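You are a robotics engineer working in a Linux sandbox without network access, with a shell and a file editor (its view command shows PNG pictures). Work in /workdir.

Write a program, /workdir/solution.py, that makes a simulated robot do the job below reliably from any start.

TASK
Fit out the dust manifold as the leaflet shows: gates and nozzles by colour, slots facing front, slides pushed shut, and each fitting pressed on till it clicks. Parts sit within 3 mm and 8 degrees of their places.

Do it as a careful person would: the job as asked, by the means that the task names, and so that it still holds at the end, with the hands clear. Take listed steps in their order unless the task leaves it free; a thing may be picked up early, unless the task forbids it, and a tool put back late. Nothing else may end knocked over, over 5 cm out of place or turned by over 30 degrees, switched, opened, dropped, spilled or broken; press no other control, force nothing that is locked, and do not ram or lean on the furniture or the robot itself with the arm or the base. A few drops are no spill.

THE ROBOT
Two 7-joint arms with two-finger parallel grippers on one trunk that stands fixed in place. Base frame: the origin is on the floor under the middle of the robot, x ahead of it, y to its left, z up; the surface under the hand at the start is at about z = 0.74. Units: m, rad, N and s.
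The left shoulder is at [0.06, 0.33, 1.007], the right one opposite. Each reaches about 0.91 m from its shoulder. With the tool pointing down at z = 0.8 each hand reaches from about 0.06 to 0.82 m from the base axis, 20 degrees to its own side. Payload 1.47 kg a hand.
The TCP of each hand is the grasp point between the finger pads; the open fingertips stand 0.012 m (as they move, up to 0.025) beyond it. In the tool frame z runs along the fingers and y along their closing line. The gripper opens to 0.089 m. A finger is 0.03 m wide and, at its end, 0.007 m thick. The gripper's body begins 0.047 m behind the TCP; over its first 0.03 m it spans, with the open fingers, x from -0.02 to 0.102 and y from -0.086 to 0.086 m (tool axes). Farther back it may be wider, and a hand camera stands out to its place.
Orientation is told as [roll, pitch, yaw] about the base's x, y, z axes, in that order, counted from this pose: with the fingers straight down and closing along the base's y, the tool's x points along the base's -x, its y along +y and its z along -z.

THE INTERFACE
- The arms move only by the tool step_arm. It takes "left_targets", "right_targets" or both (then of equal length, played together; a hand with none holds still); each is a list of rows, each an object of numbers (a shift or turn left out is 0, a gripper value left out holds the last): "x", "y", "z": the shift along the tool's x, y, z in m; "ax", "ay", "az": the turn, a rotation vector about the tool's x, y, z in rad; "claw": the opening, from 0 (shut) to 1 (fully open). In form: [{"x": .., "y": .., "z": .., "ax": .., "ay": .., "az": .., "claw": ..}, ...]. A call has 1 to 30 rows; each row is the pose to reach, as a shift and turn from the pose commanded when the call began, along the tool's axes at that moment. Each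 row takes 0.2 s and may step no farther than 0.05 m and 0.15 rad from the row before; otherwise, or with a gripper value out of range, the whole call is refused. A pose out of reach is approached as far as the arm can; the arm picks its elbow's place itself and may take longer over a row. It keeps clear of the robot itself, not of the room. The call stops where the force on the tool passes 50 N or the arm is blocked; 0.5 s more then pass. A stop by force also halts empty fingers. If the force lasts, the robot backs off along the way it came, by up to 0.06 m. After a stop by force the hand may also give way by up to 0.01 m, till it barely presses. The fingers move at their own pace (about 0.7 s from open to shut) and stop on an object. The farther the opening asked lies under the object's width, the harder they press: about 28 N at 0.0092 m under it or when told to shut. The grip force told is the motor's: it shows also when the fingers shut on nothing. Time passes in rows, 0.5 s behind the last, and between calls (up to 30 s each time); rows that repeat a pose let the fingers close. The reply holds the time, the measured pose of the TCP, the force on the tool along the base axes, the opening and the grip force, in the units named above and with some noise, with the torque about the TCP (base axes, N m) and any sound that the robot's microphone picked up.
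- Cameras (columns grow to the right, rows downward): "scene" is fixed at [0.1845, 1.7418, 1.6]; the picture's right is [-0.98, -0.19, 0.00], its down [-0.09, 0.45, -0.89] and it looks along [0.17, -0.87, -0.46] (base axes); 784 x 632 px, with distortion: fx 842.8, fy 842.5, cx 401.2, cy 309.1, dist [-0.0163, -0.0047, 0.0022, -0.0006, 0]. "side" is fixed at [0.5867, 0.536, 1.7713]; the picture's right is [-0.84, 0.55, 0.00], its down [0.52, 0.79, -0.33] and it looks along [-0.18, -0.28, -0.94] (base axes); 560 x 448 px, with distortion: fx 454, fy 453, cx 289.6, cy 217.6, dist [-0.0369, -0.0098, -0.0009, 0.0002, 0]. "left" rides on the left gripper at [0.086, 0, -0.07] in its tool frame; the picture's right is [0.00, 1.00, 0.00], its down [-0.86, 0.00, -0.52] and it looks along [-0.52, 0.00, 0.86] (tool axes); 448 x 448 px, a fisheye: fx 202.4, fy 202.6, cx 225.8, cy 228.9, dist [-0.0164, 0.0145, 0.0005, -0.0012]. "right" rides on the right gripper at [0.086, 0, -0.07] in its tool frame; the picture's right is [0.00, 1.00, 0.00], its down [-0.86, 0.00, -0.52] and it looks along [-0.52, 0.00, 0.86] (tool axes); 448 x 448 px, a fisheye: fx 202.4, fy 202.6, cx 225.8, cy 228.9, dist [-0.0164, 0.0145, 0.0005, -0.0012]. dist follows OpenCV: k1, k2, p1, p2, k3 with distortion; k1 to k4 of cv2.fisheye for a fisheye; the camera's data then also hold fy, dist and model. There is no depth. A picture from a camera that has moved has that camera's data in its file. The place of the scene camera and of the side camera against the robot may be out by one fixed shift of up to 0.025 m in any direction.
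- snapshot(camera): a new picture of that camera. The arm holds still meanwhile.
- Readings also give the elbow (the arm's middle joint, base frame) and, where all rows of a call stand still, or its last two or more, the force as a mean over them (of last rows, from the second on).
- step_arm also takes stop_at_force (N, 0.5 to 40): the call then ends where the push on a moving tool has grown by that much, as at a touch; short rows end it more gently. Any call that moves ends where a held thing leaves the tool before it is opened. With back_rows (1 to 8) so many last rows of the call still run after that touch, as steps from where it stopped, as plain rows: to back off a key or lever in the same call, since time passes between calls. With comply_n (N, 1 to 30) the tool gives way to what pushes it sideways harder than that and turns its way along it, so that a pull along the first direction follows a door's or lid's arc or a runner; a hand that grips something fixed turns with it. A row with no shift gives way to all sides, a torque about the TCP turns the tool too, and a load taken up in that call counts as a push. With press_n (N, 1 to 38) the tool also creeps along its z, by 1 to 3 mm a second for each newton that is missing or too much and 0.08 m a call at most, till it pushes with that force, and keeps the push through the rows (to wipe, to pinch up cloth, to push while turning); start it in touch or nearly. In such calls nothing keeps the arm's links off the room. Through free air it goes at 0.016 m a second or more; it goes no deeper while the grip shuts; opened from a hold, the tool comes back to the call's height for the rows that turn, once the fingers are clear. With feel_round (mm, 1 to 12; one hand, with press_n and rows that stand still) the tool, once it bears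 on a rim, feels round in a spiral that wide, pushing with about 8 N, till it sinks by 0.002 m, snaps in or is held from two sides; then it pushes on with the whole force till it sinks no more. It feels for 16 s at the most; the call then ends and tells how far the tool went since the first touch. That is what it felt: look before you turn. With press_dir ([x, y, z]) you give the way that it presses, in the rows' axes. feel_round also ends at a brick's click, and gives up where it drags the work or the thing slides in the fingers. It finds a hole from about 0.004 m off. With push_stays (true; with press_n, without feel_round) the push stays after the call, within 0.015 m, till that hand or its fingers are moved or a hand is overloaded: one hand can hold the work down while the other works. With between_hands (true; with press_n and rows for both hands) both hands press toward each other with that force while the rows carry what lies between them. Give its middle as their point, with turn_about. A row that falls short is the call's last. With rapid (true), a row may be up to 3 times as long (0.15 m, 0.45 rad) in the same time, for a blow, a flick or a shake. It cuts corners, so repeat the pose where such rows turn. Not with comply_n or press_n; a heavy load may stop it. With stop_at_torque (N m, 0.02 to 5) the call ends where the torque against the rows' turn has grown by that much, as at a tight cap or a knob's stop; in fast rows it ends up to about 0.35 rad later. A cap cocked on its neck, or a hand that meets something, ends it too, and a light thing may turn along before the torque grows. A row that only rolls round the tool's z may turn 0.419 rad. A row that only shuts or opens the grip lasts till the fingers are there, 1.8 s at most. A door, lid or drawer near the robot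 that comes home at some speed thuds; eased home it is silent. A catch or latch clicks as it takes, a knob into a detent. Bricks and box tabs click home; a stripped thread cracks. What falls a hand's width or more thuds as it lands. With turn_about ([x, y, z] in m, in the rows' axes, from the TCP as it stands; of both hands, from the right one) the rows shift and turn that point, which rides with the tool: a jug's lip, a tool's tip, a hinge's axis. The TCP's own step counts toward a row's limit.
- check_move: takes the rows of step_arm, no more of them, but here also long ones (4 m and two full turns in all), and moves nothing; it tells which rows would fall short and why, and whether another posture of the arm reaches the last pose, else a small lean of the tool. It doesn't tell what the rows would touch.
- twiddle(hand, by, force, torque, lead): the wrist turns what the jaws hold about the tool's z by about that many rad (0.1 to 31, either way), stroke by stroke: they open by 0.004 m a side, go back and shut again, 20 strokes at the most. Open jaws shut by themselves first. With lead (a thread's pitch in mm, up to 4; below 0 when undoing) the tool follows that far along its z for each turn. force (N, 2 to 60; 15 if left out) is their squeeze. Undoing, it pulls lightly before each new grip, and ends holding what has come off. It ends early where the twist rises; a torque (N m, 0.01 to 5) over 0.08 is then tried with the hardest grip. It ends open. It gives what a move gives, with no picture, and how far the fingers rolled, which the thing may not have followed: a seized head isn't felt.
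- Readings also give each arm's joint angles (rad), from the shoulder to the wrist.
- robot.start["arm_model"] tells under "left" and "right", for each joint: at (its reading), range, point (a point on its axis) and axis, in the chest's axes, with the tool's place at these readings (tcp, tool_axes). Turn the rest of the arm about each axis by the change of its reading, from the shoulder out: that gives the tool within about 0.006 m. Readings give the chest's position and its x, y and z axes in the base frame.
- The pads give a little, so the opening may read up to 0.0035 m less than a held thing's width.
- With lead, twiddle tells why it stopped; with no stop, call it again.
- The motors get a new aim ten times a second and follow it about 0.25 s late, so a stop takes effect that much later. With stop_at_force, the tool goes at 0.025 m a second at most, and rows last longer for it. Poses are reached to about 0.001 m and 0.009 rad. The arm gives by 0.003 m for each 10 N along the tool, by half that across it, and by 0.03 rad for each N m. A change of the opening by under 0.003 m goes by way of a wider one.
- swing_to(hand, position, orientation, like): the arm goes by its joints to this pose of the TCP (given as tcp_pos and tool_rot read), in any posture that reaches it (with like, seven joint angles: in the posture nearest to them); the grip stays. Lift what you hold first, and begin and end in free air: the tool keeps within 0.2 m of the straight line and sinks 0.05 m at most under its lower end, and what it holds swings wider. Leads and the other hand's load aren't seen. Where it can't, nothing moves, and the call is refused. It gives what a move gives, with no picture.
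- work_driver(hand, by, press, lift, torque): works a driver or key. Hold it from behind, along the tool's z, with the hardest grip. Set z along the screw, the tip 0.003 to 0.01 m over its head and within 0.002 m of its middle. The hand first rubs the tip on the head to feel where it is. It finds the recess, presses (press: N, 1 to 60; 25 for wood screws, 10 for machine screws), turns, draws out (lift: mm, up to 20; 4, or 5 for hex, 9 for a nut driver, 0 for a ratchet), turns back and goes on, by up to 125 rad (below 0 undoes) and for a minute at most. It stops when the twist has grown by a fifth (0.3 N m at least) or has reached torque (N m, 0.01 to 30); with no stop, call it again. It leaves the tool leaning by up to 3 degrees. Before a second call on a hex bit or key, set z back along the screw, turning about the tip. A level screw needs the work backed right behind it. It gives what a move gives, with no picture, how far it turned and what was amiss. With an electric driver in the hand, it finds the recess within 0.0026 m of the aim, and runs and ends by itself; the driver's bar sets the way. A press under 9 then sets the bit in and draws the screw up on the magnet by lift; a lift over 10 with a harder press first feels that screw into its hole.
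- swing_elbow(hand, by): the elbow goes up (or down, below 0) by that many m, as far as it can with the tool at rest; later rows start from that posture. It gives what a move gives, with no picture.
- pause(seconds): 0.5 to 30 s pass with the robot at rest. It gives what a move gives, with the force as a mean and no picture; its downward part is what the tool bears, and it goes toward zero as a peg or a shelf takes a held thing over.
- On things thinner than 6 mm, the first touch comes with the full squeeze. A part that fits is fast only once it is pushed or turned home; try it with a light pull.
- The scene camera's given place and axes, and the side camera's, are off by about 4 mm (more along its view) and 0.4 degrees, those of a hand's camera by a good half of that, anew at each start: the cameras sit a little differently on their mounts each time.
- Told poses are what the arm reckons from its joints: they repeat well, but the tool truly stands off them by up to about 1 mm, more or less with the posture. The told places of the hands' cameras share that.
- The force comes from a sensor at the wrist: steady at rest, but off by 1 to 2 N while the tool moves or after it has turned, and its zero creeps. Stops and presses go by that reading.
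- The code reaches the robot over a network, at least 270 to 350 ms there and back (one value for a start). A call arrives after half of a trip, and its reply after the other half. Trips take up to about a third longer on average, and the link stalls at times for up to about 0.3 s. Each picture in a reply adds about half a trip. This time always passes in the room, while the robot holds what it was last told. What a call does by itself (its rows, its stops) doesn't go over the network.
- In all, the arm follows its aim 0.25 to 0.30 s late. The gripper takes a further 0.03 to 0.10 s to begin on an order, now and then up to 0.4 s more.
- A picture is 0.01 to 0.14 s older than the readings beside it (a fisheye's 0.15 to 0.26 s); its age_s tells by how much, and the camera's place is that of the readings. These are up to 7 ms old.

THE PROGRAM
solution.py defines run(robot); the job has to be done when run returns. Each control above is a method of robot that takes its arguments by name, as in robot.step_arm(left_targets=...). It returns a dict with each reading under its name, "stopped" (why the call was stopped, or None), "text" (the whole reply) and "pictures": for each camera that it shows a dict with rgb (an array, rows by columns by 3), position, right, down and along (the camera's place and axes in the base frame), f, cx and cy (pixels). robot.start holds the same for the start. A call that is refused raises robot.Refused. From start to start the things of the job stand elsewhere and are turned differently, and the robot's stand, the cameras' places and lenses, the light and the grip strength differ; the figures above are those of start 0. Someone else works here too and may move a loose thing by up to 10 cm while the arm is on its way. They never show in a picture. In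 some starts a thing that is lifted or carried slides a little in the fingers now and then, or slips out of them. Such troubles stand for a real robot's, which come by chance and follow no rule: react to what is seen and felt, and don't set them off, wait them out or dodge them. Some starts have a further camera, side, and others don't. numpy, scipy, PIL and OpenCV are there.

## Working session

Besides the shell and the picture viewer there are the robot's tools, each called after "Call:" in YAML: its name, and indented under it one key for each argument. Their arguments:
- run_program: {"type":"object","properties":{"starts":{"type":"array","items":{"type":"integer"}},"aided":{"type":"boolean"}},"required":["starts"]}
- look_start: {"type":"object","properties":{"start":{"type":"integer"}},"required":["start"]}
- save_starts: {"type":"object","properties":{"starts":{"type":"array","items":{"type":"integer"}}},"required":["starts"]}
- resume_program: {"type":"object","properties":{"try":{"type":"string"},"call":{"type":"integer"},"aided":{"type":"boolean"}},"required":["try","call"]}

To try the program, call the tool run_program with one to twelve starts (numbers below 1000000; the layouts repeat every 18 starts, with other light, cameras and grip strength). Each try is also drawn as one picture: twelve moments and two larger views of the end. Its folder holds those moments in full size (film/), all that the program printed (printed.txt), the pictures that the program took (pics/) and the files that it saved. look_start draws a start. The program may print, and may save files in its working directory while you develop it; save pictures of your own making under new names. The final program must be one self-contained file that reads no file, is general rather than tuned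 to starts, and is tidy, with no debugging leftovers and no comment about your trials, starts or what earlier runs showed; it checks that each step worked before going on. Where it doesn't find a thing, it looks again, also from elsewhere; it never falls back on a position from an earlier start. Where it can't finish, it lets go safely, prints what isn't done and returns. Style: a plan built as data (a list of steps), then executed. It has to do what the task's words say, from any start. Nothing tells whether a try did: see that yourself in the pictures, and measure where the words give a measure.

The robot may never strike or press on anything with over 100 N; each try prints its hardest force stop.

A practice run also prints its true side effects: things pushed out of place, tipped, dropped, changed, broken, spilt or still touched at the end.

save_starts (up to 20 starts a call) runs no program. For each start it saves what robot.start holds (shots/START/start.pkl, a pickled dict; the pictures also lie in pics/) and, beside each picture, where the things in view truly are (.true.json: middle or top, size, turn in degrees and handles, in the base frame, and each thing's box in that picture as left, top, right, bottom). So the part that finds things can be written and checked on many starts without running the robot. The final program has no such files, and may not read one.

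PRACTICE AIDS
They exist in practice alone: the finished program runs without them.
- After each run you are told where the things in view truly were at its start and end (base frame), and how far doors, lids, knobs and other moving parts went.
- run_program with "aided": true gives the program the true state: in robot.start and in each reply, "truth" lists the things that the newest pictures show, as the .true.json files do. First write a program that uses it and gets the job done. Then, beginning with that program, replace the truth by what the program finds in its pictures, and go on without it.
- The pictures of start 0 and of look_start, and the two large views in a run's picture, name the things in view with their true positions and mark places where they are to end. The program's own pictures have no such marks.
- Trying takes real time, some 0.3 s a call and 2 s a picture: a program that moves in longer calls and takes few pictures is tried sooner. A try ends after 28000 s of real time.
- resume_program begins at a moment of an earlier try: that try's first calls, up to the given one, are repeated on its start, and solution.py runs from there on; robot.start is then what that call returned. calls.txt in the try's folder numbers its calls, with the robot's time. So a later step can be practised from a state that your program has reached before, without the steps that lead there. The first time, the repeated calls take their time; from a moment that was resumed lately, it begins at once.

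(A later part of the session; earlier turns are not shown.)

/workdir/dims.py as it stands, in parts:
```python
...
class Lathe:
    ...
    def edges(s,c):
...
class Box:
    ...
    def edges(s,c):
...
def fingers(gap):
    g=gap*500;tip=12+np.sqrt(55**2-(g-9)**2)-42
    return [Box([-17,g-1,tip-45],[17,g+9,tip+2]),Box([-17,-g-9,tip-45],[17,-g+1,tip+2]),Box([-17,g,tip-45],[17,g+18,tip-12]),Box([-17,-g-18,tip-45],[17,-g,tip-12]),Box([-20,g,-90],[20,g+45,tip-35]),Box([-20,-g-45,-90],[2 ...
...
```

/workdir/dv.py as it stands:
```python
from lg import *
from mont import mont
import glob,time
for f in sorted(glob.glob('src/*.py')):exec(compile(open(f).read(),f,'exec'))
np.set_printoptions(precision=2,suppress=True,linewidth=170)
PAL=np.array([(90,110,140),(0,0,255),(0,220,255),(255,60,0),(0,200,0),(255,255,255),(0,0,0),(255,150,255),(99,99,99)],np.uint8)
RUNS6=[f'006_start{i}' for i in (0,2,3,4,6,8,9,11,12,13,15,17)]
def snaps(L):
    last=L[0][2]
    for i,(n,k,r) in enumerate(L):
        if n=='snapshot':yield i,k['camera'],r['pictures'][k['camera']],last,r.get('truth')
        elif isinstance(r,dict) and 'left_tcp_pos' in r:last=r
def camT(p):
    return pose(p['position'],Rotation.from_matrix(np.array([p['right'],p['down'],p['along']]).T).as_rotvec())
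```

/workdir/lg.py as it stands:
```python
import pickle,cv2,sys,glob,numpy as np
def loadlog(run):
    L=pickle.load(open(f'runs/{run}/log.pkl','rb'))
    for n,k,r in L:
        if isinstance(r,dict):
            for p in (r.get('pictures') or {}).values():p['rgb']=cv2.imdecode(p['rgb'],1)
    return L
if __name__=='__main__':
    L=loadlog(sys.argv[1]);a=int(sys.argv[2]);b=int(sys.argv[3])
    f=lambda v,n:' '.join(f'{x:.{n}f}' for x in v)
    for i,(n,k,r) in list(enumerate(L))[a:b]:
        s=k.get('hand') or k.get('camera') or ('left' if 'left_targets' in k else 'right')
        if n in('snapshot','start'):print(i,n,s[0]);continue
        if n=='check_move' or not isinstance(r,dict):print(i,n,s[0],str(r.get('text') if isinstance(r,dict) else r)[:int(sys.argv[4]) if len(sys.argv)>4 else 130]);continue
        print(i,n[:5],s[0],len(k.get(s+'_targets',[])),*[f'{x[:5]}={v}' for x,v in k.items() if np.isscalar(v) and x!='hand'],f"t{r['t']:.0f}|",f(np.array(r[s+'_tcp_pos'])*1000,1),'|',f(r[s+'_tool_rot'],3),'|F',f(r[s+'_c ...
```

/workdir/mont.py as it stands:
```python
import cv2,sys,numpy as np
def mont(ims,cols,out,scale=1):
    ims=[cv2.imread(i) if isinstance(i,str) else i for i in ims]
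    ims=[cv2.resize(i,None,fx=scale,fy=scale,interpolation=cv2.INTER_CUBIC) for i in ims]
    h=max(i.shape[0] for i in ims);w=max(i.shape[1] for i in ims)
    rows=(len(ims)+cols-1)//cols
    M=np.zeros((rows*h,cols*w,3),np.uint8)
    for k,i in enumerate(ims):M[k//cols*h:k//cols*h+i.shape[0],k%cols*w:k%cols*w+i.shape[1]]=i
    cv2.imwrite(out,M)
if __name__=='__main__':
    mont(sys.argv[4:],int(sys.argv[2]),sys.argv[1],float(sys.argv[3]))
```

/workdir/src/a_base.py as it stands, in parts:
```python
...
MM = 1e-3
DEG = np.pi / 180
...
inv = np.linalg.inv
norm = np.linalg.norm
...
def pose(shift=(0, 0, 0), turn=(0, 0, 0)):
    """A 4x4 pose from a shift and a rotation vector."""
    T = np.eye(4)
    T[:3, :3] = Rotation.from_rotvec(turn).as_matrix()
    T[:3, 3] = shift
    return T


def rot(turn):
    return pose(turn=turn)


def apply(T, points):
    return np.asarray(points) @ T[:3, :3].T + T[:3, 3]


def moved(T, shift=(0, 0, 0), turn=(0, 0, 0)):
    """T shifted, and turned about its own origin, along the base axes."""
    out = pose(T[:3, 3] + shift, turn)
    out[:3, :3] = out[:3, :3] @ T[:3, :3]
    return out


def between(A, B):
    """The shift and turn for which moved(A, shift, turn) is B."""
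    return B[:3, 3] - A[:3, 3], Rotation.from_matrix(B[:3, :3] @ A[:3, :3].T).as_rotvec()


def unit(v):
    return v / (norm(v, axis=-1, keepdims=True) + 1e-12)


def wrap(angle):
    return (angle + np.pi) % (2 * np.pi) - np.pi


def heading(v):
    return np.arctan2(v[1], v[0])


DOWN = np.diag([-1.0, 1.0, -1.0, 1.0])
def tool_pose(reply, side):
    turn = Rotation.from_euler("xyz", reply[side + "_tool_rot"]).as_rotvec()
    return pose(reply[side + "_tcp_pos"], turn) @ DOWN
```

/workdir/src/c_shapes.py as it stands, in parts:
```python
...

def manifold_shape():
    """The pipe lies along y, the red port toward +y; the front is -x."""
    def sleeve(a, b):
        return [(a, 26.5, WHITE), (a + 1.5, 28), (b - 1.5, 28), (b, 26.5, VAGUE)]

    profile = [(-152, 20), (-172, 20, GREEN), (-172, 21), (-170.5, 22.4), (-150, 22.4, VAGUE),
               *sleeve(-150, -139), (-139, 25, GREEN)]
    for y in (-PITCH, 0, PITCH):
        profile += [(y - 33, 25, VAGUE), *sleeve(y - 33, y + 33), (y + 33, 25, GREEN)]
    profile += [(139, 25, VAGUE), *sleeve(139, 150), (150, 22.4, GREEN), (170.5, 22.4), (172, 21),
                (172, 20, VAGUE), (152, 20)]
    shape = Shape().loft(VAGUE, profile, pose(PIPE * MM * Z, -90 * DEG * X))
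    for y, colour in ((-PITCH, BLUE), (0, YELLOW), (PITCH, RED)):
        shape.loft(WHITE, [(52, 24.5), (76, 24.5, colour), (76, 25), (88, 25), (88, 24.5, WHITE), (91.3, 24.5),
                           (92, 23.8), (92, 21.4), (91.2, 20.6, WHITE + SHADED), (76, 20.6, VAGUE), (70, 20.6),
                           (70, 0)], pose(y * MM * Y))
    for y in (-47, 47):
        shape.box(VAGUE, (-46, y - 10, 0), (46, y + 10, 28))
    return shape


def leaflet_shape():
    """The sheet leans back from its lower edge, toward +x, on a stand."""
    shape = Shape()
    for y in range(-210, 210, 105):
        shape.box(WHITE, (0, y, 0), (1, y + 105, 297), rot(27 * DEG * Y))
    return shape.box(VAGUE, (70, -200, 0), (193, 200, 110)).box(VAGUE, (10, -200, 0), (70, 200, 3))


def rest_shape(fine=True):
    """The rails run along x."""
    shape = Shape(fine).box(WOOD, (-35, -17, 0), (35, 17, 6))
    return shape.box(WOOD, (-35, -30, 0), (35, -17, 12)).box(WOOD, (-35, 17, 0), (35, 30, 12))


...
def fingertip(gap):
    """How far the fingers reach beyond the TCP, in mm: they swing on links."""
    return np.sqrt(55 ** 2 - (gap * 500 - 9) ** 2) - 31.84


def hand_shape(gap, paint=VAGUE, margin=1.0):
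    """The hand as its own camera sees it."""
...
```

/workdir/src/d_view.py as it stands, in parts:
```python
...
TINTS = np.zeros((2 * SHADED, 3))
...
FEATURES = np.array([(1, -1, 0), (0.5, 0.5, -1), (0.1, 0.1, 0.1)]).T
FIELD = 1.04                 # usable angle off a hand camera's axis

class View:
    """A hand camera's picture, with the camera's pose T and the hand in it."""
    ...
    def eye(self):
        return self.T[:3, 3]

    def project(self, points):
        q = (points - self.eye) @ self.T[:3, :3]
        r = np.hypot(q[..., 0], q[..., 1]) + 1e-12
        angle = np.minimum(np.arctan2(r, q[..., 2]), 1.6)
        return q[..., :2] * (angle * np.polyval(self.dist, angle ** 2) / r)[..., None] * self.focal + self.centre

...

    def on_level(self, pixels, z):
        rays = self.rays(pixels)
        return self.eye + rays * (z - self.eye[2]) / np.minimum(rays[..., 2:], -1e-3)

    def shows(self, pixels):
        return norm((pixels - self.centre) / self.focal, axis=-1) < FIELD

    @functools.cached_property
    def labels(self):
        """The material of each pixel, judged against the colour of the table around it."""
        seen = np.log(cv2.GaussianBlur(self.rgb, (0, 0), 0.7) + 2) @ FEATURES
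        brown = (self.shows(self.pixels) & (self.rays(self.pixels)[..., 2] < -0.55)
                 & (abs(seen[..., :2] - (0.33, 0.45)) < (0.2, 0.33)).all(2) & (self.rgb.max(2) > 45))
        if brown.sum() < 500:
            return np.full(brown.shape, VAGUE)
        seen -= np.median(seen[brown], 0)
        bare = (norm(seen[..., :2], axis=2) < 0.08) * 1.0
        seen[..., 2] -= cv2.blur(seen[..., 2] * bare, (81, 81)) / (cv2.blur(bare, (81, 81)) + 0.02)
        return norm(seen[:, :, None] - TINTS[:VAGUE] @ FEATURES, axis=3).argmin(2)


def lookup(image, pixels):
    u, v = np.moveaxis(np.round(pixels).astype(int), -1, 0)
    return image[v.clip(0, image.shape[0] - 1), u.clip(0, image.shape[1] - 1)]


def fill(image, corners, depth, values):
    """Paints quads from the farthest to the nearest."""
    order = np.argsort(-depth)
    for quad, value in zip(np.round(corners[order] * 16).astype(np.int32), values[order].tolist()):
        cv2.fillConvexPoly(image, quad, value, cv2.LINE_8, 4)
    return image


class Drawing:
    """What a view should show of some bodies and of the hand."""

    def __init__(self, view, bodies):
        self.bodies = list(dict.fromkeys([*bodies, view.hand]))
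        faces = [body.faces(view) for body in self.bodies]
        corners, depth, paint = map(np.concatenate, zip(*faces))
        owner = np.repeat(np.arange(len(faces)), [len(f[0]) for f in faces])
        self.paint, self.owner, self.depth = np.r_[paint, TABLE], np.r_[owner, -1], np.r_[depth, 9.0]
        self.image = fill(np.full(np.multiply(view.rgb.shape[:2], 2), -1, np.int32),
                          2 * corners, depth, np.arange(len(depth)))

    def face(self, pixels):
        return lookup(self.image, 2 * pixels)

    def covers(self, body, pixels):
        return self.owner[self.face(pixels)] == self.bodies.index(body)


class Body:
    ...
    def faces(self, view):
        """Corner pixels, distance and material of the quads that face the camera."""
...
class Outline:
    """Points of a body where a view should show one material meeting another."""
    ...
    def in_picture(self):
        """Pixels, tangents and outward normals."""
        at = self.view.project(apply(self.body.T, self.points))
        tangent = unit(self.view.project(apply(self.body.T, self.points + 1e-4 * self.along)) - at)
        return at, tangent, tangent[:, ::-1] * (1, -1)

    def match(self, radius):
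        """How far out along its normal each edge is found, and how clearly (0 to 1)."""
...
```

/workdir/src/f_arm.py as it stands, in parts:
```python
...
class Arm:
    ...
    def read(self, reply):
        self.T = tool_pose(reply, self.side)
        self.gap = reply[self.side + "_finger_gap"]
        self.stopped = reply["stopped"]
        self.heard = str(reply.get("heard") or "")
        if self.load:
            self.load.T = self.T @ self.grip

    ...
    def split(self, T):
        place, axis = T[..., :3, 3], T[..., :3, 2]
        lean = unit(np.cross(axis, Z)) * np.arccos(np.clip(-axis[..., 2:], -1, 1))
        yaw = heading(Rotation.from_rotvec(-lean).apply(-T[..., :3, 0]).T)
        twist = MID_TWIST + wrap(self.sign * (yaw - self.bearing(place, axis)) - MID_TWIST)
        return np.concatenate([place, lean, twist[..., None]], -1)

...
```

```bash
cd /workdir && python - <<'E'
s=open('src/d_view.py').read()
s=s.replace('''        seen[..., 2] -= cv2.blur(seen[..., 2] * bare, (81, 81)) / (cv2.blur(bare, (81, 81)) + 0.02)
        return norm(seen[:, :, None] - TINTS[:VAGUE] @ FEATURES, axis=3).argmin(2)
''','''        red, yellow, light = np.moveaxis(seen, 2, 0)
        light = light - cv2.blur(light * bare, (81, 81)) / (cv2.blur(bare, (81, 81)) + 0.02)
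        grey = -red - yellow
        rules = {RED: red > 0.33, YELLOW: yellow > 0.35, BLUE: yellow < np.minimum(1.15 * red, -0.56),
                 GREEN: red < -0.42, BLACK: light < np.minimum(grey - 0.36, 0), WHITE: grey > 0.4, WOOD: grey > 0.14}
        return np.select(list(rules.values()), list(rules), TABLE)
''')
s=s.replace('''FIELD = 1.04 ''','''# How well a pixel's label (column) bears out a material (row).
ALIKE = np.eye(2 * SHADED, VAGUE + 1, dtype=np.float32)
ALIKE[WHITE, WOOD] = ALIKE[WOOD, WHITE] = 0.8
ALIKE[WHITE, BLACK] = ALIKE[BLACK, WHITE] = ALIKE[BLACK, WOOD] = ALIKE[WOOD, BLACK] = 0.4
ALIKE[VAGUE:] = 0.85
FIELD = 1.04 ''')
s+='''

def refine(sights, freedom, others=(), radii=(6, 3, 2)):
    """Moves bodies as one till their outlines lie on the edges in the pictures.

    sights holds pairs of a view and the bodies in it. The rows of freedom are
    the likely moves, each a shift and a turn about the first body's origin.
    Returns the share of the outlines that lies on edges."""
    first = sights[0][1][0]
    start, x, quality = first.T, np.zeros(len(freedom)), 0
    group = {body: inv(start) @ body.T for _, bodies in sights for body in bodies}
    for radius in radii:
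        H, g, hits, total = np.eye(len(x)), -x, 0, 1e-9
        for view, bodies in sights:
            drawing = Drawing(view, [*bodies, *others], bodies)
            for body in bodies:
                outline = Outline(view, body, drawing)
                if len(outline.points) < 3:
                    continue
                offset, clear = outline.match(radius)
                at, _, normal = outline.in_picture()
                points = apply(body.T, outline.points)
                moves = freedom[:, None, :3] + np.cross(freedom[:, None, 3:], points - first.place)
                J = ((view.project(points + 1e-3 * moves) - at) * normal).sum(2) / 1e-3
                # Errors along an outline go together: a long one counts for little more than a short one.
                weight = 200 * clear * outline.length / (outline.length.sum() + 150) / (1 + (3 * offset / radius) ** 2)
                H, g = H + J * weight @ J.T, g + J @ (weight * offset)
                hits += (outline.length * clear / (1 + offset ** 2)).sum()
                total += outline.length.sum()
        x, quality = x + np.linalg.solve(H, g), hits / total
        for body, relative in group.items():
            body.T = moved(start, *(x @ freedom).reshape(2, 3)) @ relative
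    return quality


def play(shift, turn, frame=np.eye(4)):
    """A freedom for refine: so many mm and degrees along and about a frame's axes."""
    return np.diag(np.r_[np.multiply(shift, MM), np.multiply(turn, DEG)]) @ np.kron(np.eye(2), frame[:3, :3].T)


def agreement(view, bodies, others):
    """How well the colours bear out the bodies where they are, and what share of them is in sight."""
    points = np.vstack([view.project(apply(body.T, body.shape.cloud)) for body in bodies])
    lo, hi = (points.min(0) - 10).clip(0).astype(int), (points.max(0) + 10).clip(0).astype(int)
    window = np.s_[lo[1]:hi[1], lo[0]:hi[0]]
    if not view.shows(points).any():
        return 0, 0
    drawing, pixels, labels = Drawing(view, [*bodies, *others], bodies), view.pixels[window], view.labels[window]
    face, shown = drawing.face(pixels), view.shows(pixels)
    paint, own = drawing.paint[face], np.isin(drawing.owner[face], range(len(bodies))).astype(np.uint8)
    inside = (cv2.erode(own, disc(1)) > 0) & shown
    around = (cv2.dilate(own, disc(9)) > cv2.dilate(own, disc(2))) & shown & (paint == TABLE)
    spill = np.isin(labels[around], paint[inside]).sum()
    seen = view.shows(points) & np.isin(drawing.owner[drawing.face(points)], range(-1, len(bodies)))
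    return ALIKE[paint[inside], labels[inside]].sum() / (inside.sum() + spill + 1), seen.mean()


def disc(radius):
    return cv2.getStructuringElement(cv2.MORPH_ELLIPSE, (2 * radius + 1,) * 2)


'''
s=s.replace('''    """What a view should show of some bodies and of the hand."""

    def __init__(self, view, bodies):''','''    """What a view should show of some bodies and of the hand, all over or just around those in focus."""

    def __init__(self, view, bodies, focus=()):''')
s=s.replace('''        self.image = fill(np.full(np.multiply(view.rgb.shape[:2], 2), -1, np.int32),
                          2 * corners, depth, np.arange(len(depth)))
''','''        wanted = np.arange(len(depth))
        if focus:
            box = np.concatenate([body.faces(view)[0][:, 0] for body in focus])
            wanted = wanted[((corners[:, 0] > box.min(0, initial=1e4) - 40)
                             & (corners[:, 0] < box.max(0, initial=-1e4) + 40)).all(1)]
        self.image = fill(np.full(np.multiply(view.rgb.shape[:2], 2), -1, np.int32),
                          2 * corners[wanted], depth[wanted], wanted)
''')
open('src/d_view.py','w').write(s)
E
cat > src/e1_parts.py <<'E'
# ---------------------------------------------------------------- parts

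class Part(Body):
    """A loose part, with what is known of it. Lengths in the tables below are in mm."""

    lies = [0]                   # tilts about its y (degrees) in which it can lie, the usual one first
    spins = np.array([rot(k * 15 * DEG * Z) for k in range(24)])     # turns that make no difference
    twins = [np.eye(4)]          # turns that keep its outline but not its use
    holds = []                   # closing axis, width, point between the pads, and a cost
    way = -Z                     # along which it goes on
    depth = 18 * MM              # how far it goes on
    short = 0                    # how far before its seat the fingers let go
    rest = None                  # the cradle that it may lie on

    def __init__(self, name, make, seat):
        super().__init__(make(), seat)
        self.name, self.sketch, self.seat = name, make(fine=False), seat
        self.colours = [c for c in np.unique(self.shape.paint) if c < VAGUE]
        self.known = self.fitted = self.cradled = False
        self.last_seen = None    # its pose when last seen lying
        self.range = np.inf      # from how near it was measured there
        self.votes = np.zeros(len(self.twins))
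        self.width = 0

    @functools.cached_property
    def grasps(self):
        """Tool poses in the part's frame, each with its width and its cost."""
        found = []
        for (axis, width, point, cost), side, tilt, across, inset in itertools.product(
                self.holds, (1, -1), range(0, 360, 10), (0, -9, 9), (12, 8, 5)):
            G = (pose(np.multiply(point, MM), tilt * DEG * axis) @ rot((heading(side * axis) - 90 * DEG) * Z)
                 @ DOWN @ pose((across * MM, 0, (inset - fingertip(width * MM)) * MM)))
            if apply(inv(G), self.shape.cloud)[:, 2].min() > -0.042:
                found.append((G, width * MM, cost + self.blind(G) + abs(across) / 30 + (12 - inset) ** 2 / 100))
        return found

    def blind(self, G):
        """The cost of a grasp from which the hand's camera cannot guide the part."""
        return 0

    def mark(self, view, T, drawing):
        """From -1 to 1: whether the view shows what tells the pose T from its twins."""
        return 0

    def vote(self, view, others):
        drawing = Drawing(view, [self, *others], [self])
        self.votes += [self.mark(view, self.T @ twin, drawing) for twin in self.twins]
        best = self.votes.argmax()
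        self.T, self.votes = self.T @ self.twins[best], np.roll(self.votes, -best)

    @property
    def sure(self):
        return bool(np.all(self.votes[0] - self.votes[1:] > 0.6))

    def brightness(self, view, T, points, drawing):
        """Log brightness at a grid of points on the part; nan where they are out of sight."""
        pixels = view.project(apply(T, points * MM))
        value = np.log(cv2.remap(view.rgb.sum(2), pixels.astype(np.float32), None, cv2.INTER_LINEAR) + 6)
        return np.where(view.shows(pixels) & drawing.covers(self, pixels), value, np.nan)


def grid(x, y, z):
    return np.stack(np.broadcast_arrays(x, y, z), -1)


class Gate(Part):
    lies = [0, 66, 90]
    spins = np.array([np.eye(4)])
    twins = [rot(k * 90 * DEG * Z) for k in range(4)]
    holds = [(Y, 56, (0, 0, 0), 0), (X, 58, (0, 0, 0), 0.3)]

    def __init__(self, name, colour, y):
        super().__init__(name, functools.partial(gate_shape, colour), pose((0, y * MM, 99 * MM)))


class Slide(Part):
    lies = [0, -90, 159]
    spins = np.array([np.eye(4)])
    holds = [(Y, 44, (-26.5, 0, 1.5), 0)]
    way, depth, short = X, 53 * MM, 19 * MM

    def __init__(self, name, y):
        super().__init__(name, slide_shape, pose((-5.5 * MM, y * MM, 108.5 * MM)))

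    def blind(self, G):
        return 2.5 * (G[0, 0] > 0)


class Nozzle(Part):
    def __init__(self, name, colour, y, neck, height):
        top = height / 2
        super().__init__(name, functools.partial(nozzle_shape, colour, neck, top), pose((0, y * MM, (106 + top) * MM)))
        self.lies = [0, 90 + np.arctan2(24 - neck, height - 21.5) / DEG, 180]
        self.holds = [(Y, 48, (0, 0, 14 - top), 0), (Y, 2 * neck, (0, 0, top - 8), 1.2)]


class EndPiece(Part):
    twins = [np.eye(4), rot(np.pi * X)]
    depth = 22 * MM

    def __init__(self, name, make, y):
        super().__init__(name, make, pose((0, y * MM, PIPE * MM), np.sign(y) * 90 * DEG * Z) @ rot(90 * DEG * Y))
        self.rest = Body(rest_shape(), pose(-Z))
        self.rest.sketch = rest_shape(fine=False)

    def lay_rest(self):
        self.rest.T = pose((*self.place[:2], BENCH), heading(self.T[:3, 2]) * Z)


class Cap(EndPiece):
    lies = [90, 0]
    holds = [(Y, 54, (0, 0, 6), 0), (Y, 54, (0, 0, -4), 0.3)]


class Cuff(EndPiece):
    lies = [90, 0]
    holds = [(Y, 54, (0, 0, 3), 0), (Y, 54, (0, 0, -8), 0.3), (Y, 54, (0, 0, 12), 0.3)]


def make_parts():
    ports = [("red", RED, PITCH, 14, 58), ("yellow", YELLOW, 0, 17, 54), ("blue", BLUE, -PITCH, 19, 50)]
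    parts = [Gate(name + " gate", colour, y) for name, colour, y, _, _ in ports]
    parts += [Nozzle(name + " nozzle", *sizes) for name, *sizes in ports]
    parts += [Cuff("hose cuff", cuff_shape, -176), Cap("end cap", cap_shape, 164.3)]
    parts += [Slide(f"slide of the {name} gate", y) for name, _, y, _, _ in ports]
    return {part.name: part for part in parts}


E
cat > src/e2_world.py <<'E'
# ---------------------------------------------------------------- the bench as it is known

CRADLED = 33 * MM            # height of an end piece's axis on its rest


def sweep(views, probes, lo, hi):
    """The pose on the table (x, y and yaw from lo to hi) that best puts points on their materials."""
    random = np.random.default_rng(0)
    tries = random.uniform(lo, hi, (12000, 3))
    for spread in (0.02, 0.01, 0.005, 0.002, 0):
        turns = Rotation.from_rotvec(tries[:, 2:] * Z).as_matrix()
        score = 0
        for material, points in probes:
            points = points @ turns.transpose(0, 2, 1) + (tries * (1, 1, 0) + BENCH * Z)[:, None]
            hits, count = 0, 0.4 * points.shape[1]
            for view in views:
                pixels = view.project(points)
                free = lookup(view.free, pixels)
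                hits, count = hits + (free & (lookup(view.labels, pixels) == material)).sum(1), count + free.sum(1)
            score = score + hits / count / len(probes)
        best = tries[np.argsort(-score)[:30]]
        tries = np.repeat(best, 50, 0) + random.normal(size=(1500, 3)) * (spread, spread, 4 * spread)
    return pose((*best[0, :2], BENCH), best[0, 2] * Z), score.max()


class World:
    def __init__(self):
        self.manifold = self.leaflet = None
        self.parts = make_parts()
        self.surveys = []

    def bodies(self, but=()):
        parts = self.parts.values()
        known = [self.manifold, self.leaflet, *(p for p in parts if p.known), *(p.rest for p in parts)]
        return [body for body in known if body and body not in but and body.place[2] > 0]

    @property
    def assembly(self):
        return [self.manifold, *(part for part in self.parts.values() if part.fitted)]

    def find_manifold(self, views):
        body = Body(manifold_shape())
        shape = body.shape
        top = (shape.normals[:, 2] > 0.6) & (shape.centres[:, 2] > PIPE * MM)
        green, white = (shape.centres[top & (shape.paint == c)] for c in (GREEN, WHITE))
        beside = grid(-0.06, np.linspace(-0.17, 0.17, 8), 0)
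        body.T, score = sweep(views, [(GREEN, green[::7]), (GREEN, green[3::7]), (WHITE, white[::23]), (TABLE, beside)],
                              (0.3, -0.5, -0.6), (0.95, 0.5, 0.6))
        quality = refine([(view, [body]) for view in views], play((8, 8, 0), (0, 0, 4)), radii=(6, 4, 3, 2))
        log("manifold", body.place * 1e3, heading(body.T[:, 0]) / DEG, score, quality)
        if quality > 0.45:
            self.manifold = body

    def find_leaflet(self, views):
        body = Body(leaflet_shape())
        y, up = np.linspace(-0.2, 0.2, 11), np.array([0.008, 0.05, 0.1])[:, None]
        sheet = grid(0.51 * up, y, up).reshape(-1, 3)
        beside = grid(0.51 * up, np.array([-0.24, -0.22, 0.22, 0.24]), up).reshape(-1, 3)
        x, middle = self.manifold.place[:2]
        body.T, score = sweep(views, [(WHITE, sheet), (TABLE, np.r_[beside, grid(-0.008, y, 0)])],
                              (x + 0.03, middle - 0.35, -0.4), (x + 0.3, middle + 0.35, 0.4))
        quality = refine([(view, [body]) for view in views], play((15, 15, 0), (0, 0, 5)), [self.manifold], (8, 5, 3))
        log("leaflet", apply(body.T, 0.0965 * X) * 1e3, heading(body.T[:, 0]) / DEG, score, quality)
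        if score > 0.4:
            self.leaflet = body

    def observe(self, view, focus=None, held=None):
        """Checks the loose parts against a view, and looks in it for those that are missing."""
        loose = [part for part in self.parts.values() if not part.fitted and part is not held]
        for part in loose:
            if part.known:
                self.track(view, part, part is focus)
        for part in loose:
            if not part.known:
                self.spot(view, part)

    def group(self, part):
        return [part, part.rest] if part.cradled else [part]

    def measure(self, view, part, radii=(6, 3, 2)):
        """Fits a lying part to a view; returns how well it fits."""
        group = self.group(part)
        others = self.bodies(group)
        quality = refine([(view, group)], play((5, 5, 0), (0, 0, 10)), others, radii)
        return (quality + agreement(view, group, others)[0]) / 2

    def track(self, view, part, closely):
        sight = part.place - view.eye
        if norm(sight) > 0.45 or unit(sight)[2] > -0.5:
            return
        group = self.group(part)
        score, seen = agreement(view, group, self.bodies(group))
        if seen < (0.3 if closely else 0.8):
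            return
        if score > 0.5 and (closely or norm(sight) < 0.85 * part.range or (norm(sight) < 0.3 and not part.sure)):
            before = part.T
            score, part.range = self.measure(view, part), norm(sight)
            shift, turn = between(before, part.T)
            if norm(shift) > 0.008 or norm(turn) > 0.25:
                part.votes[:] = 0
            part.vote(view, self.bodies([part]))
            part.last_seen = part.T
            log("track", part.name, score, shift * 1e3, part.votes)
        if score < 0.6:
            log("lost", part.name, score)
            part.known = False

    def spot(self, view, part):
        """Looks for a part among the colours that nothing known accounts for."""
        kept = [(body, body.T) for body in (part, part.rest) if body]
        was_cradled, results = part.cradled, []
        for T, cradled in self.guesses(view, part):
            part.T, part.cradled = T, cradled
            if cradled:
                part.lay_rest()
            results.append((self.measure(view, part, (6, 4, 2, 2)), part.T, cradled))
            for body, T in kept:
                body.T = T
        part.cradled = was_cradled
        score, T, cradled = max(results, key=lambda result: result[0], default=(0, None, None))
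        if results:
            log("spot", part.name, np.array([r[0] for r in results]), T[:3, 3] * 1e3, T[2, :3], cradled)
        if score > 0.68:
            part.T = min((T @ twin for twin in part.twins), key=lambda T: norm(between(part.T, T)[1]))
            part.known, part.cradled, part.range, part.votes[:] = True, cradled, norm(part.place - view.eye), 0
            if cradled:
                part.lay_rest()
            part.vote(view, self.bodies([part]))
            part.last_seen = part.T

    def guesses(self, view, part):
        """The few poses in which the part's silhouette best covers a patch of its colours."""
        colours = part.colours + [WOOD] * (WHITE in part.colours or bool(part.rest))
        drawing = Drawing(view, self.bodies(self.group(part)))
        face = drawing.face(view.pixels)
        paint, taken = drawing.paint[face], (drawing.owner[face] >= 0) | ~view.free
        hidden = ~view.free | (drawing.covers(self.leaflet, view.pixels) if self.leaflet else False)
        explained = cv2.dilate(np.uint8(taken & (ALIKE[paint, view.labels] > 0.3)), disc(2)) > 0
        labels = np.where(hidden | explained, TABLE, view.labels)
        patches = np.uint8(np.isin(labels, colours))
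        open_ground = np.float32(~(taken | explained) | (patches > 0))
        _, _, stats, middles = cv2.connectedComponentsWithStats(cv2.morphologyEx(patches, cv2.MORPH_OPEN, disc(2)))
        found = []
        for (left, top, width, height, area), middle in zip(stats[1:], middles[1:]):
            sight = view.on_level(middle, BENCH + 0.02) - view.eye
            scale = view.focal[0] / norm(sight)
            if norm(sight) > 0.5 or unit(sight)[2] > -0.55 or not 6e-4 < area / scale ** 2 < 14e-3:
                continue
            half = int(0.06 * scale)
            window = grid(np.arange(left - half, left + width + half),
                          np.arange(top - half, top + height + half)[:, None], 0)[..., :2]
            seen, ground, patch = (lookup(image, window) for image in (labels, open_ground, np.float32(patches)))
            for T, cradled in self.lying_poses(part):
                T = moved(T, view.on_level(middle, T[2, 3]) - T[:3, 3])
                template = self.silhouette(view, part, T, cradled, half)
                mask = np.float32(template > 0)
                hits = sum(cv2.matchTemplate(ALIKE[c][seen] * ground, np.float32(template == c), cv2.TM_CCORR)
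                           for c in np.unique(template)[1:])
                size = (cv2.matchTemplate(0.5 + 0.5 * ground, mask, cv2.TM_CCORR)
                        + cv2.matchTemplate(patch, cv2.dilate(mask, disc(half // 5)) - mask, cv2.TM_CCORR))
                _, score, _, (u, v) = cv2.minMaxLoc(hits / size)
                place = view.on_level(np.array([left + u, top + v]), T[2, 3])
                found.append((score, moved(T, place - T[:3, 3]), cradled))
        found.sort(key=lambda guess: -guess[0])
        chosen = []
        for score, T, cradled in found:
            if score > max(0.6, found[0][0] - 0.12) and len(chosen) < 5 and not any(
                    cradled == c and norm(T - other) < 0.6 and norm((T - other)[:, 3]) < 0.02 for other, c in chosen):
                chosen.append((T, cradled))
        return chosen

    @staticmethod
    def lying_poses(part):
        for tilt in part.lies:
            upright = tilt % 180 == 0
            period = (15 if upright and len(part.spins) > 1 else 360 // len(part.twins)
                      if tilt == part.lies[0] else 360)
            T = rot(tilt * DEG * Y)
            height = -apply(T, part.shape.verts)[:, 2].min()
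            for yaw in range(0, period, 15):
                yield pose((BENCH + height) * Z, yaw * DEG * Z) @ T, False
                if part.rest and not upright:
                    yield pose((BENCH + CRADLED) * Z, yaw * DEG * Z) @ T, True

    @staticmethod
    def silhouette(view, part, T, cradled, half):
        bodies = [Body(part.sketch, T)]
        if cradled:
            bodies.append(Body(part.rest.sketch, pose((*T[:2, 3], BENCH), heading(T[:3, 2]) * Z)))
        corners, depth, paint = map(np.concatenate, zip(*(body.faces(view) for body in bodies)))
        return fill(np.zeros((2 * half + 1,) * 2, np.uint8), corners - view.project(T[:3, 3]) + half,
                    depth, paint.clip(0, VAGUE))


E
python - <<'E'
s=open('/workdir/src/d_view.py').read()
s=s.replace('''    @functools.cached_property
    def labels''','''    @functools.cached_property
    def free(self):
        """The pixels that the hand does not cover."""
        hand = Drawing(self, []).covers(self.hand, self.pixels)
        hand |= np.maximum.accumulate(hand & (self.pixels[..., 1] > self.centre[1] + 0.4 * self.focal[1]))
        return self.shows(self.pixels) & (cv2.dilate(np.uint8(hand), disc(3)) == 0)

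    @functools.cached_property
    def labels''')
open('/workdir/src/d_view.py','w').write(s)
s=open('/workdir/src/f_arm.py').read()
s=s.rstrip('\n')+'''

    def view(self):
        picture = self.robot.snapshot(camera=self.side)["pictures"][self.side]
        return View(picture, self.T @ self.mount, Body(hand_shape(self.gap), self.T))

    def calibrate(self, views, gaps):
        """Finds how the camera sits on its mount from where it sees the fingers."""
        tools = [view.hand for view in views]
        for view, gap in zip(views, gaps):
            view.T, view.hand = self.mount, Body(hand_shape(gap, BLACK, 0))
        quality = refine([(view, [view.hand]) for view in views], play((2, 2, 2), (0.25, 0.25, 0.25)),
                         radii=(8, 5, 3, 2, 2))
        log("mount", self.side, views[0].hand.place * 1e3, between(np.eye(4), views[0].hand.T)[1] / DEG, quality)
        self.mount = inv(views[0].hand.T) @ self.mount
        for view, hand in zip(views, tools):
            view.T, view.hand = hand.T @ self.mount, hand


'''
open('/workdir/src/f_arm.py','w').write(s)
E
cat >> dv.py <<'E'
import types
VERB=[0]
def log(*a):
    if VERB[0]:print(*[f'{x:.2f}' if isinstance(x,(float,np.floating)) else x for x in a])
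def overlay(v,bodies,crop=None,scale=1):
    d=Drawing(v,bodies);im=(255*(v.rgb/255)**.8).astype(np.uint8)[...,::-1];o0=np.zeros(2)
    if crop is not None:
        c,h=crop;o0=np.round(v.project(c))-h;im=cv2.getRectSubPix(im.copy(),(2*h,2*h),tuple(map(float,o0+h-.5)))
    im=cv2.resize(im,None,fx=scale,fy=scale,interpolation=cv2.INTER_CUBIC)
    for b in bodies:
        for u in Outline(v,b,d).in_picture()[0]:cv2.circle(im,tuple(np.round((u-o0+.5)*scale-.5).astype(int).tolist()),int(scale>2),(0,255,0),-1)
    return im
def err(part,truth):
    key=part.name.split()[0 if 'slide' in part.name else -1];key={'gate':'blast gate'}.get(key,key)
    ts=[t for t in truth if key in t['name']]
    if not ts:return None
    t=min(ts,key=lambda t:norm(part.place-t['centre']))
    return (part.place-t['centre'])*1e3,wrap(heading(part.T[:,0])-(t['yaw']+90)*DEG)/DEG if len(part.spins)==1 else wrap(heading(part.T[:,2])-(t['yaw']+(70 if 'cap' in key else -104.5))*DEG)/DEG if part.rest else 0
E
cat > t3.py <<'E'
from dv import *
VERB[0]=int(sys.argv[1]);OUT=[]
for run in [f'006_start{i}' for i in sys.argv[2:]]:
    L=loadlog(run);S=list(snaps(L));t0=time.time();rb=types.SimpleNamespace(start=L[0][2]);W=World();V=[];sv=[];truth=sum((s[4] for s in S),[])
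    for sd in('right','left'):
        a=Arm(rb,sd);ss=[s for s in S if s[1]==sd]
        if not ss:continue
        mk=lambda s:View(s[2],tool_pose(s[3],sd)@a.mount,Body(hand_shape(s[3][sd+'_finger_gap']),tool_pose(s[3],sd)))
        vs=[mk(s) for s in ss[:2]];vb=VERB[0];VERB[0]=1;a.calibrate(vs,[s[3][sd+'_finger_gap'] for s in ss[:2]]);sv.append(vs[0]);V+=[mk(s) for s in ss[2:]]
    W.find_manifold(sv)
    if W.manifold:W.find_leaflet(sv)
    VERB[0]=int(sys.argv[1]);t1=time.time()
    for name,vs in(('survey',sv),('close',V)):
        for v in vs:
            W.observe(v)
            OUT.append((run,v,{n:(p.T,p.cradled) for n,p in W.parts.items() if p.known},truth))
        print(run[4:],name,*[f"{n[:1]+n.split()[-1][:2]}:"+('%.1f/%.0f'%(norm(err(p,truth)[0]),err(p,truth)[1]) if p.known else '--') for n,p in W.parts.items()],'t %.0f %.0f'%(t1-t0,time.time()-t1))
    cv2.imwrite(f'v/{run}.png',np.hstack([overlay(v,W.bodies())[:350] for v in sv]))
    for _,v,_,_ in OUT:v.__dict__.pop('labels',0);v.pixels=None;v.hand.drawn=(None,None)
    pickle.dump(OUT,open(f'v/{run}.pkl','wb'));OUT=[]
E
python t3.py 1 0 2>&1 | cut -c1-150
```

```text
mount right [-0.26  0.43  3.51] [ 0.01 -0.03  0.01] 0.95
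mount left [-1.38 -0.52  1.08] [-0.07 -0.05  0.13] 0.83
manifold [589.52 239.39 740.  ] -0.18 0.64 0.73
leaflet [790.66 281.01 740.  ] -16.38 0.63 0.85
spot red gate [0.56 0.57 0.54 0.52 0.52] [466.13 104.29 769.34] [-0.91 -0.    0.41] False
spot yellow gate [0.55 0.58 0.55 0.52 0.53] [515.88  30.4  769.34] [-0.91  0.    0.41] False
spot red nozzle [0.98 0.77] [475.99 116.65 769.  ] [0. 0. 1.] False
spot yellow nozzle [0.85 0.65] [519.31  36.83 767.  ] [0. 0. 1.] False
spot blue nozzle [0.92] [ 478.21 -114.88  765.  ] [0. 0. 1.] False
spot hose cuff [0.84 0.58 0.78] [612.05 -10.46 773.  ] [-1.  0.  0.] True
spot end cap [0.62 0.57 0.43 0.6  0.61] [474.94 207.42 767.  ] [-1.  0.  0.] False
spot slide of the red gate [0.88 0.96 0.88 0.66] [368.57 240.44 751.  ] [0. 0. 1.] False
spot slide of the yellow gate [0.88 0.88 0.66] [472.88 254.7  751.  ] [0. 0. 1.] False
track slide of the red gate 0.97 [ 0.46 -3.31  0.  ] [0.]
track slide of the yellow gate 0.96 [ 0.41 -2.36  0.  ] [0.]
spot red gate [0.75 0.65 0.6  0.57 0.6 ] [514.27 475.92 765.  ] [0. 0. 1.] False
spot yellow gate [0.63 0.66 0.67 0.72 0.61] [408.11 666.5  765.  ] [0. 0. 1.] False
spot blue gate [0.8  0.69 0.67 0.66 0.65] [385.94 423.3  765.  ] [0. 0. 1.] False
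spot end cap [0.71 0.61 0.66 0.61] [555.82 607.21 773.  ] [-1.  0.  0.] True
spot slide of the blue gate [0.89 0.96] [404.8 335.  751. ] [0. 0. 1.] False
start0 survey rga:1.3/88 yga:1.7/-0 bga:1.3/-0 rno:0.3/0 yno:0.7/0 bno:0.9/0 hcu:1.2/-2 eca:4.3/-1 sga:1.3/0 sga:1.8/0 sga:1.6/0 t 2 8
track red nozzle 0.94 [-0.36  0.05  0.  ] [0.]
track yellow nozzle 0.76 [-0.5 -0.7  0. ] [0.]
track blue nozzle 0.88 [-0.56  0.41  0.  ] [0.]
track hose cuff 0.83 [-1.2 -0.3  0. ] [0. 0.]
track hose cuff 0.86 [-0.16 -0.92  0.  ] [0. 0.]
track red gate 0.87 [2.24 1.34 0.  ] [0. 0. 0. 0.]
track yellow gate 0.81 [ 0.36 -0.09  0.  ] [0. 0. 0. 0.]
track blue gate 0.92 [1.16 0.03 0.  ] [0. 0. 0. 0.]
track slide of the yellow gate 0.94 [ 2.42 -0.7   0.  ] [0.]
track slide of the blue gate 0.94 [ 1.16 -0.09  0.  ] [0.]
track red gate 0.80 [-0.82 -0.84  0.  ] [0. 0. 0. 0.]
track red gate 0.84 [-1.6  -0.16  0.  ] [0. 0. 0. 0.]
track end cap 0.75 [-0.95 -3.83  0.  ] [0. 0.]
track yellow gate 0.92 [ 0.53 -1.99  0.  ] [0. 0. 0. 0.]
track red gate 0.81 [ 1.72 -1.31  0.  ] [0. 0. 0. 0.]
track yellow gate 0.89 [0.1  0.72 0.  ] [0. 0. 0. 0.]
track end cap 0.79 [ 0.87 -1.33 -0.  ] [0. 0.]
track red gate 0.79 [-0.36  0.74  0.  ] [0. 0. 0. 0.]
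track yellow gate 0.90 [ 0.49 -0.07  0.  ] [0. 0. 0. 0.]
track end cap 0.69 [0.97 1.16 0.  ] [0. 0.]
track blue gate 0.93 [0.66 0.23 0.  ] [0. 0. 0. 0.]
track slide of the red gate 0.89 [ 1.95 -0.96  0.  ] [0.]
track red gate 0.82 [-0.45  0.38  0.  ] [0. 0. 0. 0.]
track blue gate 0.91 [-0.53  0.13  0.  ] [0. 0. 0. 0.]
track slide of the yellow gate 0.97 [-1.13  1.22  0.  ] [0.]
track red gate 0.78 [0.49 0.95 0.  ] [0. 0. 0. 0.]
track yellow gate 0.79 [-0.61  1.49  0.  ] [0. 0. 0. 0.]
track blue gate 0.93 [-0.12 -0.13  0.  ] [0. 0. 0. 0.]
track red gate 0.86 [-0.72 -0.48  0.  ] [0. 0. 0. 0.]
track yellow gate 0.90 [-0.78 -1.38  0.  ] [0. 0. 0. 0.]
track end cap 0.77 [-2.07 -0.42  0.  ] [0. 0.]
track red gate 0.82 [-0.79 -1.59  0.  ] [0. 0. 0. 0.]
track end cap 0.76 [0.61 0.08 0.  ] [0. 0.]
start0 close rga:2.3/90 yga:0.8/-0 bga:0.4/0 rno:0.5/0 yno:1.5/0 bno:0.6/0 hcu:0.7/0 eca:0.3/0 sga:2.1/0 sga:1.3/-0 sga:1.1/0 t 2 11
```

```bash
cd /workdir && (python t3.py 0 2 3 4 6 8 17 > v/o1.txt 2>&1 & python t3.py 0 9 11 12 13 15 > v/o2.txt 2>&1; wait); cat v/o1.txt v/o2.txt | cut -c1-160; python mont.py v/a.png 2 1 v/006_start{0,4,13,11}.png
```

```text
mount right [ 0.68 -1.7  -1.37] [ 0.01 -0.   -0.01] 0.85
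mount left [-0.17 -0.21  0.12] [ 0.04 -0.04 -0.01] 0.77
manifold [688.44 138.9  740.  ] -0.33 0.61 0.56
leaflet [899.21 190.91 740.  ] -10.69 0.65 0.69
start2 survey rga:2.9/-0 yga:2.5/-1 bga:1.7/-0 rno:1.0/0 yno:2.0/0 bno:0.5/0 hcu:0.8/1 eca:8.5/-1 sga:1.9/-0 sga:2.3/-0 sga:1.4/-0 t 2 6
start2 close rga:1.4/0 yga:0.9/-2 bga:0.5/-1 rno:1.1/0 yno:2.0/0 bno:0.2/0 hcu:1.1/0 eca:0.3/-0 sga:1.8/0 sga:0.7/-0 sga:0.7/-0 t 2 9
mount right [ 0.74 -0.77  3.22] [0.01 0.01 0.07] 0.76
mount left [-2.55 -1.49 -2.81] [-0.02  0.02  0.05] 0.75
manifold [689.52  39.62 740.  ] 0.07 0.67 0.77
leaflet [892.21 -75.72 740.  ] -9.29 0.64 0.59
start3 survey rga:0.7/89 yga:2.0/-2 bga:2.0/90 rno:1.7/0 yno:3.5/0 bno:1.5/0 hcu:2.5/0 eca:2.2/-5 sga:1.0/0 sga:0.5/0 sga:1.0/-0 t 2 6
start3 close rga:1.2/89 yga:1.2/-0 bga:1.2/89 rno:0.4/0 yno:0.5/0 bno:0.8/0 hcu:0.5/-0 eca:2.0/-1 sga:1.6/0 sga:1.9/0 sga:0.6/0 t 2 8
mount right [2.98 1.08 0.37] [-0.03 -0.05  0.04] 0.69
mount left [-0.41 -0.16 -1.59] [ 0.03  0.01 -0.09] 0.82
manifold [739.77  39.2  740.  ] -0.06 0.59 0.71
leaflet [985.18 -98.7  740.  ] 10.15 0.64 0.40
start4 survey rga:2.0/0 yga:2.0/-1 bga:1.4/-1 rno:1.5/0 yno:1.0/0 bno:1.9/0 hcu:-- eca:483.1/-78 sga:0.9/-1 sga:1.0/-0 sga:-- t 2 7
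start4 close rga:1.7/0 yga:2.4/-1 bga:0.3/-1 rno:0.1/0 yno:0.9/0 bno:1.3/0 hcu:1.0/1 eca:483.1/-78 sga:1.3/-0 sga:2.2/-1 sga:296.5/128 t 2 11
mount right [-2.91 -0.65  4.94] [ 0.02 -0.06  0.04] 0.76
mount left [-1.46 -0.03  2.46] [0.07 0.01 0.02] 0.73
manifold [690.47  39.46 740.  ] 0.10 0.68 0.76
leaflet [921.18 -10.89 740.  ] -6.50 0.69 0.60
start6 survey rga:0.5/-0 yga:-- bga:0.8/-0 rno:1.5/0 yno:1.1/0 bno:2.9/0 hcu:-- eca:6.5/-4 sga:0.7/-1 sga:1.4/-1 sga:1.6/-1 t 2 9
start6 close rga:1.1/-1 yga:1.1/-0 bga:0.3/0 rno:0.9/0 yno:1.1/0 bno:0.9/0 hcu:1.7/1 eca:1.2/-0 sga:0.8/-0 sga:1.1/-0 sga:1.0/-1 t 2 12
mount right [-3.37 -2.66  1.93] [ 0.1   0.01 -0.07] 0.76
manifold [640.33 241.51 740.  ] 0.01 0.53 0.74
leaflet [838.69 234.43 740.  ] -8.05 0.58 0.61
start8 survey rga:-- yga:-- bga:-- rno:1.0/0 yno:1.1/0 bno:0.6/0 hcu:2.4/-1 eca:-- sga:1.1/-1 sga:1.3/0 sga:-- t 1 4
start8 close rga:-- yga:-- bga:-- rno:1.0/0 yno:1.1/0 bno:0.6/0 hcu:1.3/0 eca:-- sga:1.2/-1 sga:1.3/0 sga:-- t 1 5
mount right [ 1.07 -0.23 -1.56] [-0.13 -0.01  0.14] 0.81
manifold [690.88 193.4  740.  ] 0.19 0.50 0.76
leaflet [922.22 278.95 740.  ] -0.65 0.51 0.52
start17 survey rga:-- yga:-- bga:-- rno:1.3/0 yno:0.5/0 bno:0.0/0 hcu:1.8/-0 eca:-- sga:1.7/1 sga:3.8/0 sga:3.6/1 t 1 5
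start17 close rga:-- yga:-- bga:-- rno:1.3/0 yno:1.0/0 bno:0.7/0 hcu:0.8/0 eca:-- sga:1.7/1 sga:3.8/0 sga:3.6/1 t 1 6
mount right [ 2.54  2.45 -0.99] [-0.11 -0.    0.12] 0.89
mount left [ 4.35 -2.8  -0.71] [ 0.19 -0.01 -0.14] 0.79
manifold [690.26 190.13 740.  ] -0.20 0.66 0.79
leaflet [918.21 171.88 740.  ] 16.44 0.64 0.67
start9 survey rga:0.8/-0 yga:-- bga:0.5/0 rno:1.7/0 yno:1.1/0 bno:1.6/0 hcu:1.1/-0 eca:12.1/0 sga:0.4/0 sga:0.5/0 sga:1.2/0 t 2 6
start9 close rga:1.2/1 yga:2.1/-1 bga:0.0/1 rno:1.5/0 yno:1.1/0 bno:1.4/0 hcu:0.9/-0 eca:1.1/1 sga:1.3/0 sga:2.0/-0 sga:1.1/0 t 2 10
mount right [-2.65  0.38  4.86] [0.02 0.04 0.  ] 0.84
mount left [-2.09  3.4  -0.15] [-0.05  0.04  0.08] 0.83
manifold [588.9  190.64 740.  ] -0.22 0.65 0.75
leaflet [748.43 307.62 740.  ] 6.20 0.62 0.84
start11 survey rga:2.3/0 yga:7.2/-30 bga:1.8/-0 rno:2.0/0 yno:4.9/0 bno:2.5/0 hcu:1.2/-0 eca:3.4/-2 sga:2.8/0 sga:2.3/0 sga:1.4/0 t 2 7
start11 close rga:0.1/1 yga:2.1/0 bga:1.1/-0 rno:2.0/0 yno:4.9/0 bno:2.5/0 hcu:0.2/1 eca:0.9/1 sga:2.2/-1 sga:2.3/0 sga:0.6/0 t 2 11
mount right [ 2.02 -0.12  1.16] [ 0.13 -0.01 -0.04] 0.73
mount left [0.51 0.13 3.4 ] [ 0.07 -0.03 -0.1 ] 0.76
manifold [739.65  89.47 740.  ] 0.08 0.66 0.81
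leaflet [956.08 105.61 740.  ] 3.80 0.64 0.71
start12 survey rga:1.3/-0 yga:3.1/-89 bga:635.8/28 rno:1.7/0 yno:6.2/0 bno:-- hcu:3.0/-1 eca:-- sga:0.2/1 sga:1.1/0 sga:1.8/0 t 2 6
start12 close rga:1.5/0 yga:2.0/-90 bga:1.3/1 rno:0.4/0 yno:0.3/0 bno:2.3/0 hcu:1.2/0 eca:1.2/1 sga:0.9/0 sga:1.2/-0 sga:0.4/1 t 2 11
mount right [ 1.59 -1.21  2.97] [ 0.03 -0.02  0.09] 0.71
mount left [-0.83  1.66 -1.09] [ 0.15  0.   -0.08] 0.79
manifold [588.56 188.73 740.  ] -0.17 0.60 0.77
leaflet [834.12 295.69 740.  ] -7.19 0.75 0.74
start13 survey rga:1.8/0 yga:7.7/91 bga:1.6/-1 rno:5.4/0 yno:4.2/0 bno:4.5/0 hcu:3.7/-0 eca:1.4/-4 sga:2.7/-1 sga:2.1/-0 sga:1.8/0 t 2 7
start13 close rga:1.7/-0 yga:1.6/91 bga:0.2/-0 rno:2.4/0 yno:2.6/0 bno:2.0/0 hcu:2.1/1 eca:0.3/1 sga:2.3/-1 sga:1.1/0 sga:1.0/0 t 2 9
mount right [-1.81 -0.44  2.68] [ 0.05 -0.02  0.03] 0.79
mount left [ 0.03 -1.27 -0.2 ] [-0.07  0.03  0.14] 0.74
manifold [638.49 239.38 740.  ] -0.06 0.64 0.81
leaflet [881.08 194.27 740.  ] 12.64 0.71 0.86
start15 survey rga:7.0/-2 yga:-- bga:1.1/-1 rno:1.8/0 yno:2.3/0 bno:2.8/0 hcu:6.3/-4 eca:-- sga:1.4/-1 sga:1.0/-0 sga:1.3/0 t 2 9
start15 close rga:0.8/-1 yga:0.7/0 bga:0.9/-0 rno:1.9/0 yno:0.8/0 bno:2.2/0 hcu:9.0/-0 eca:1.2/0 sga:1.6/-1 sga:0.3/-0 sga:0.9/0 t 2 13
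```

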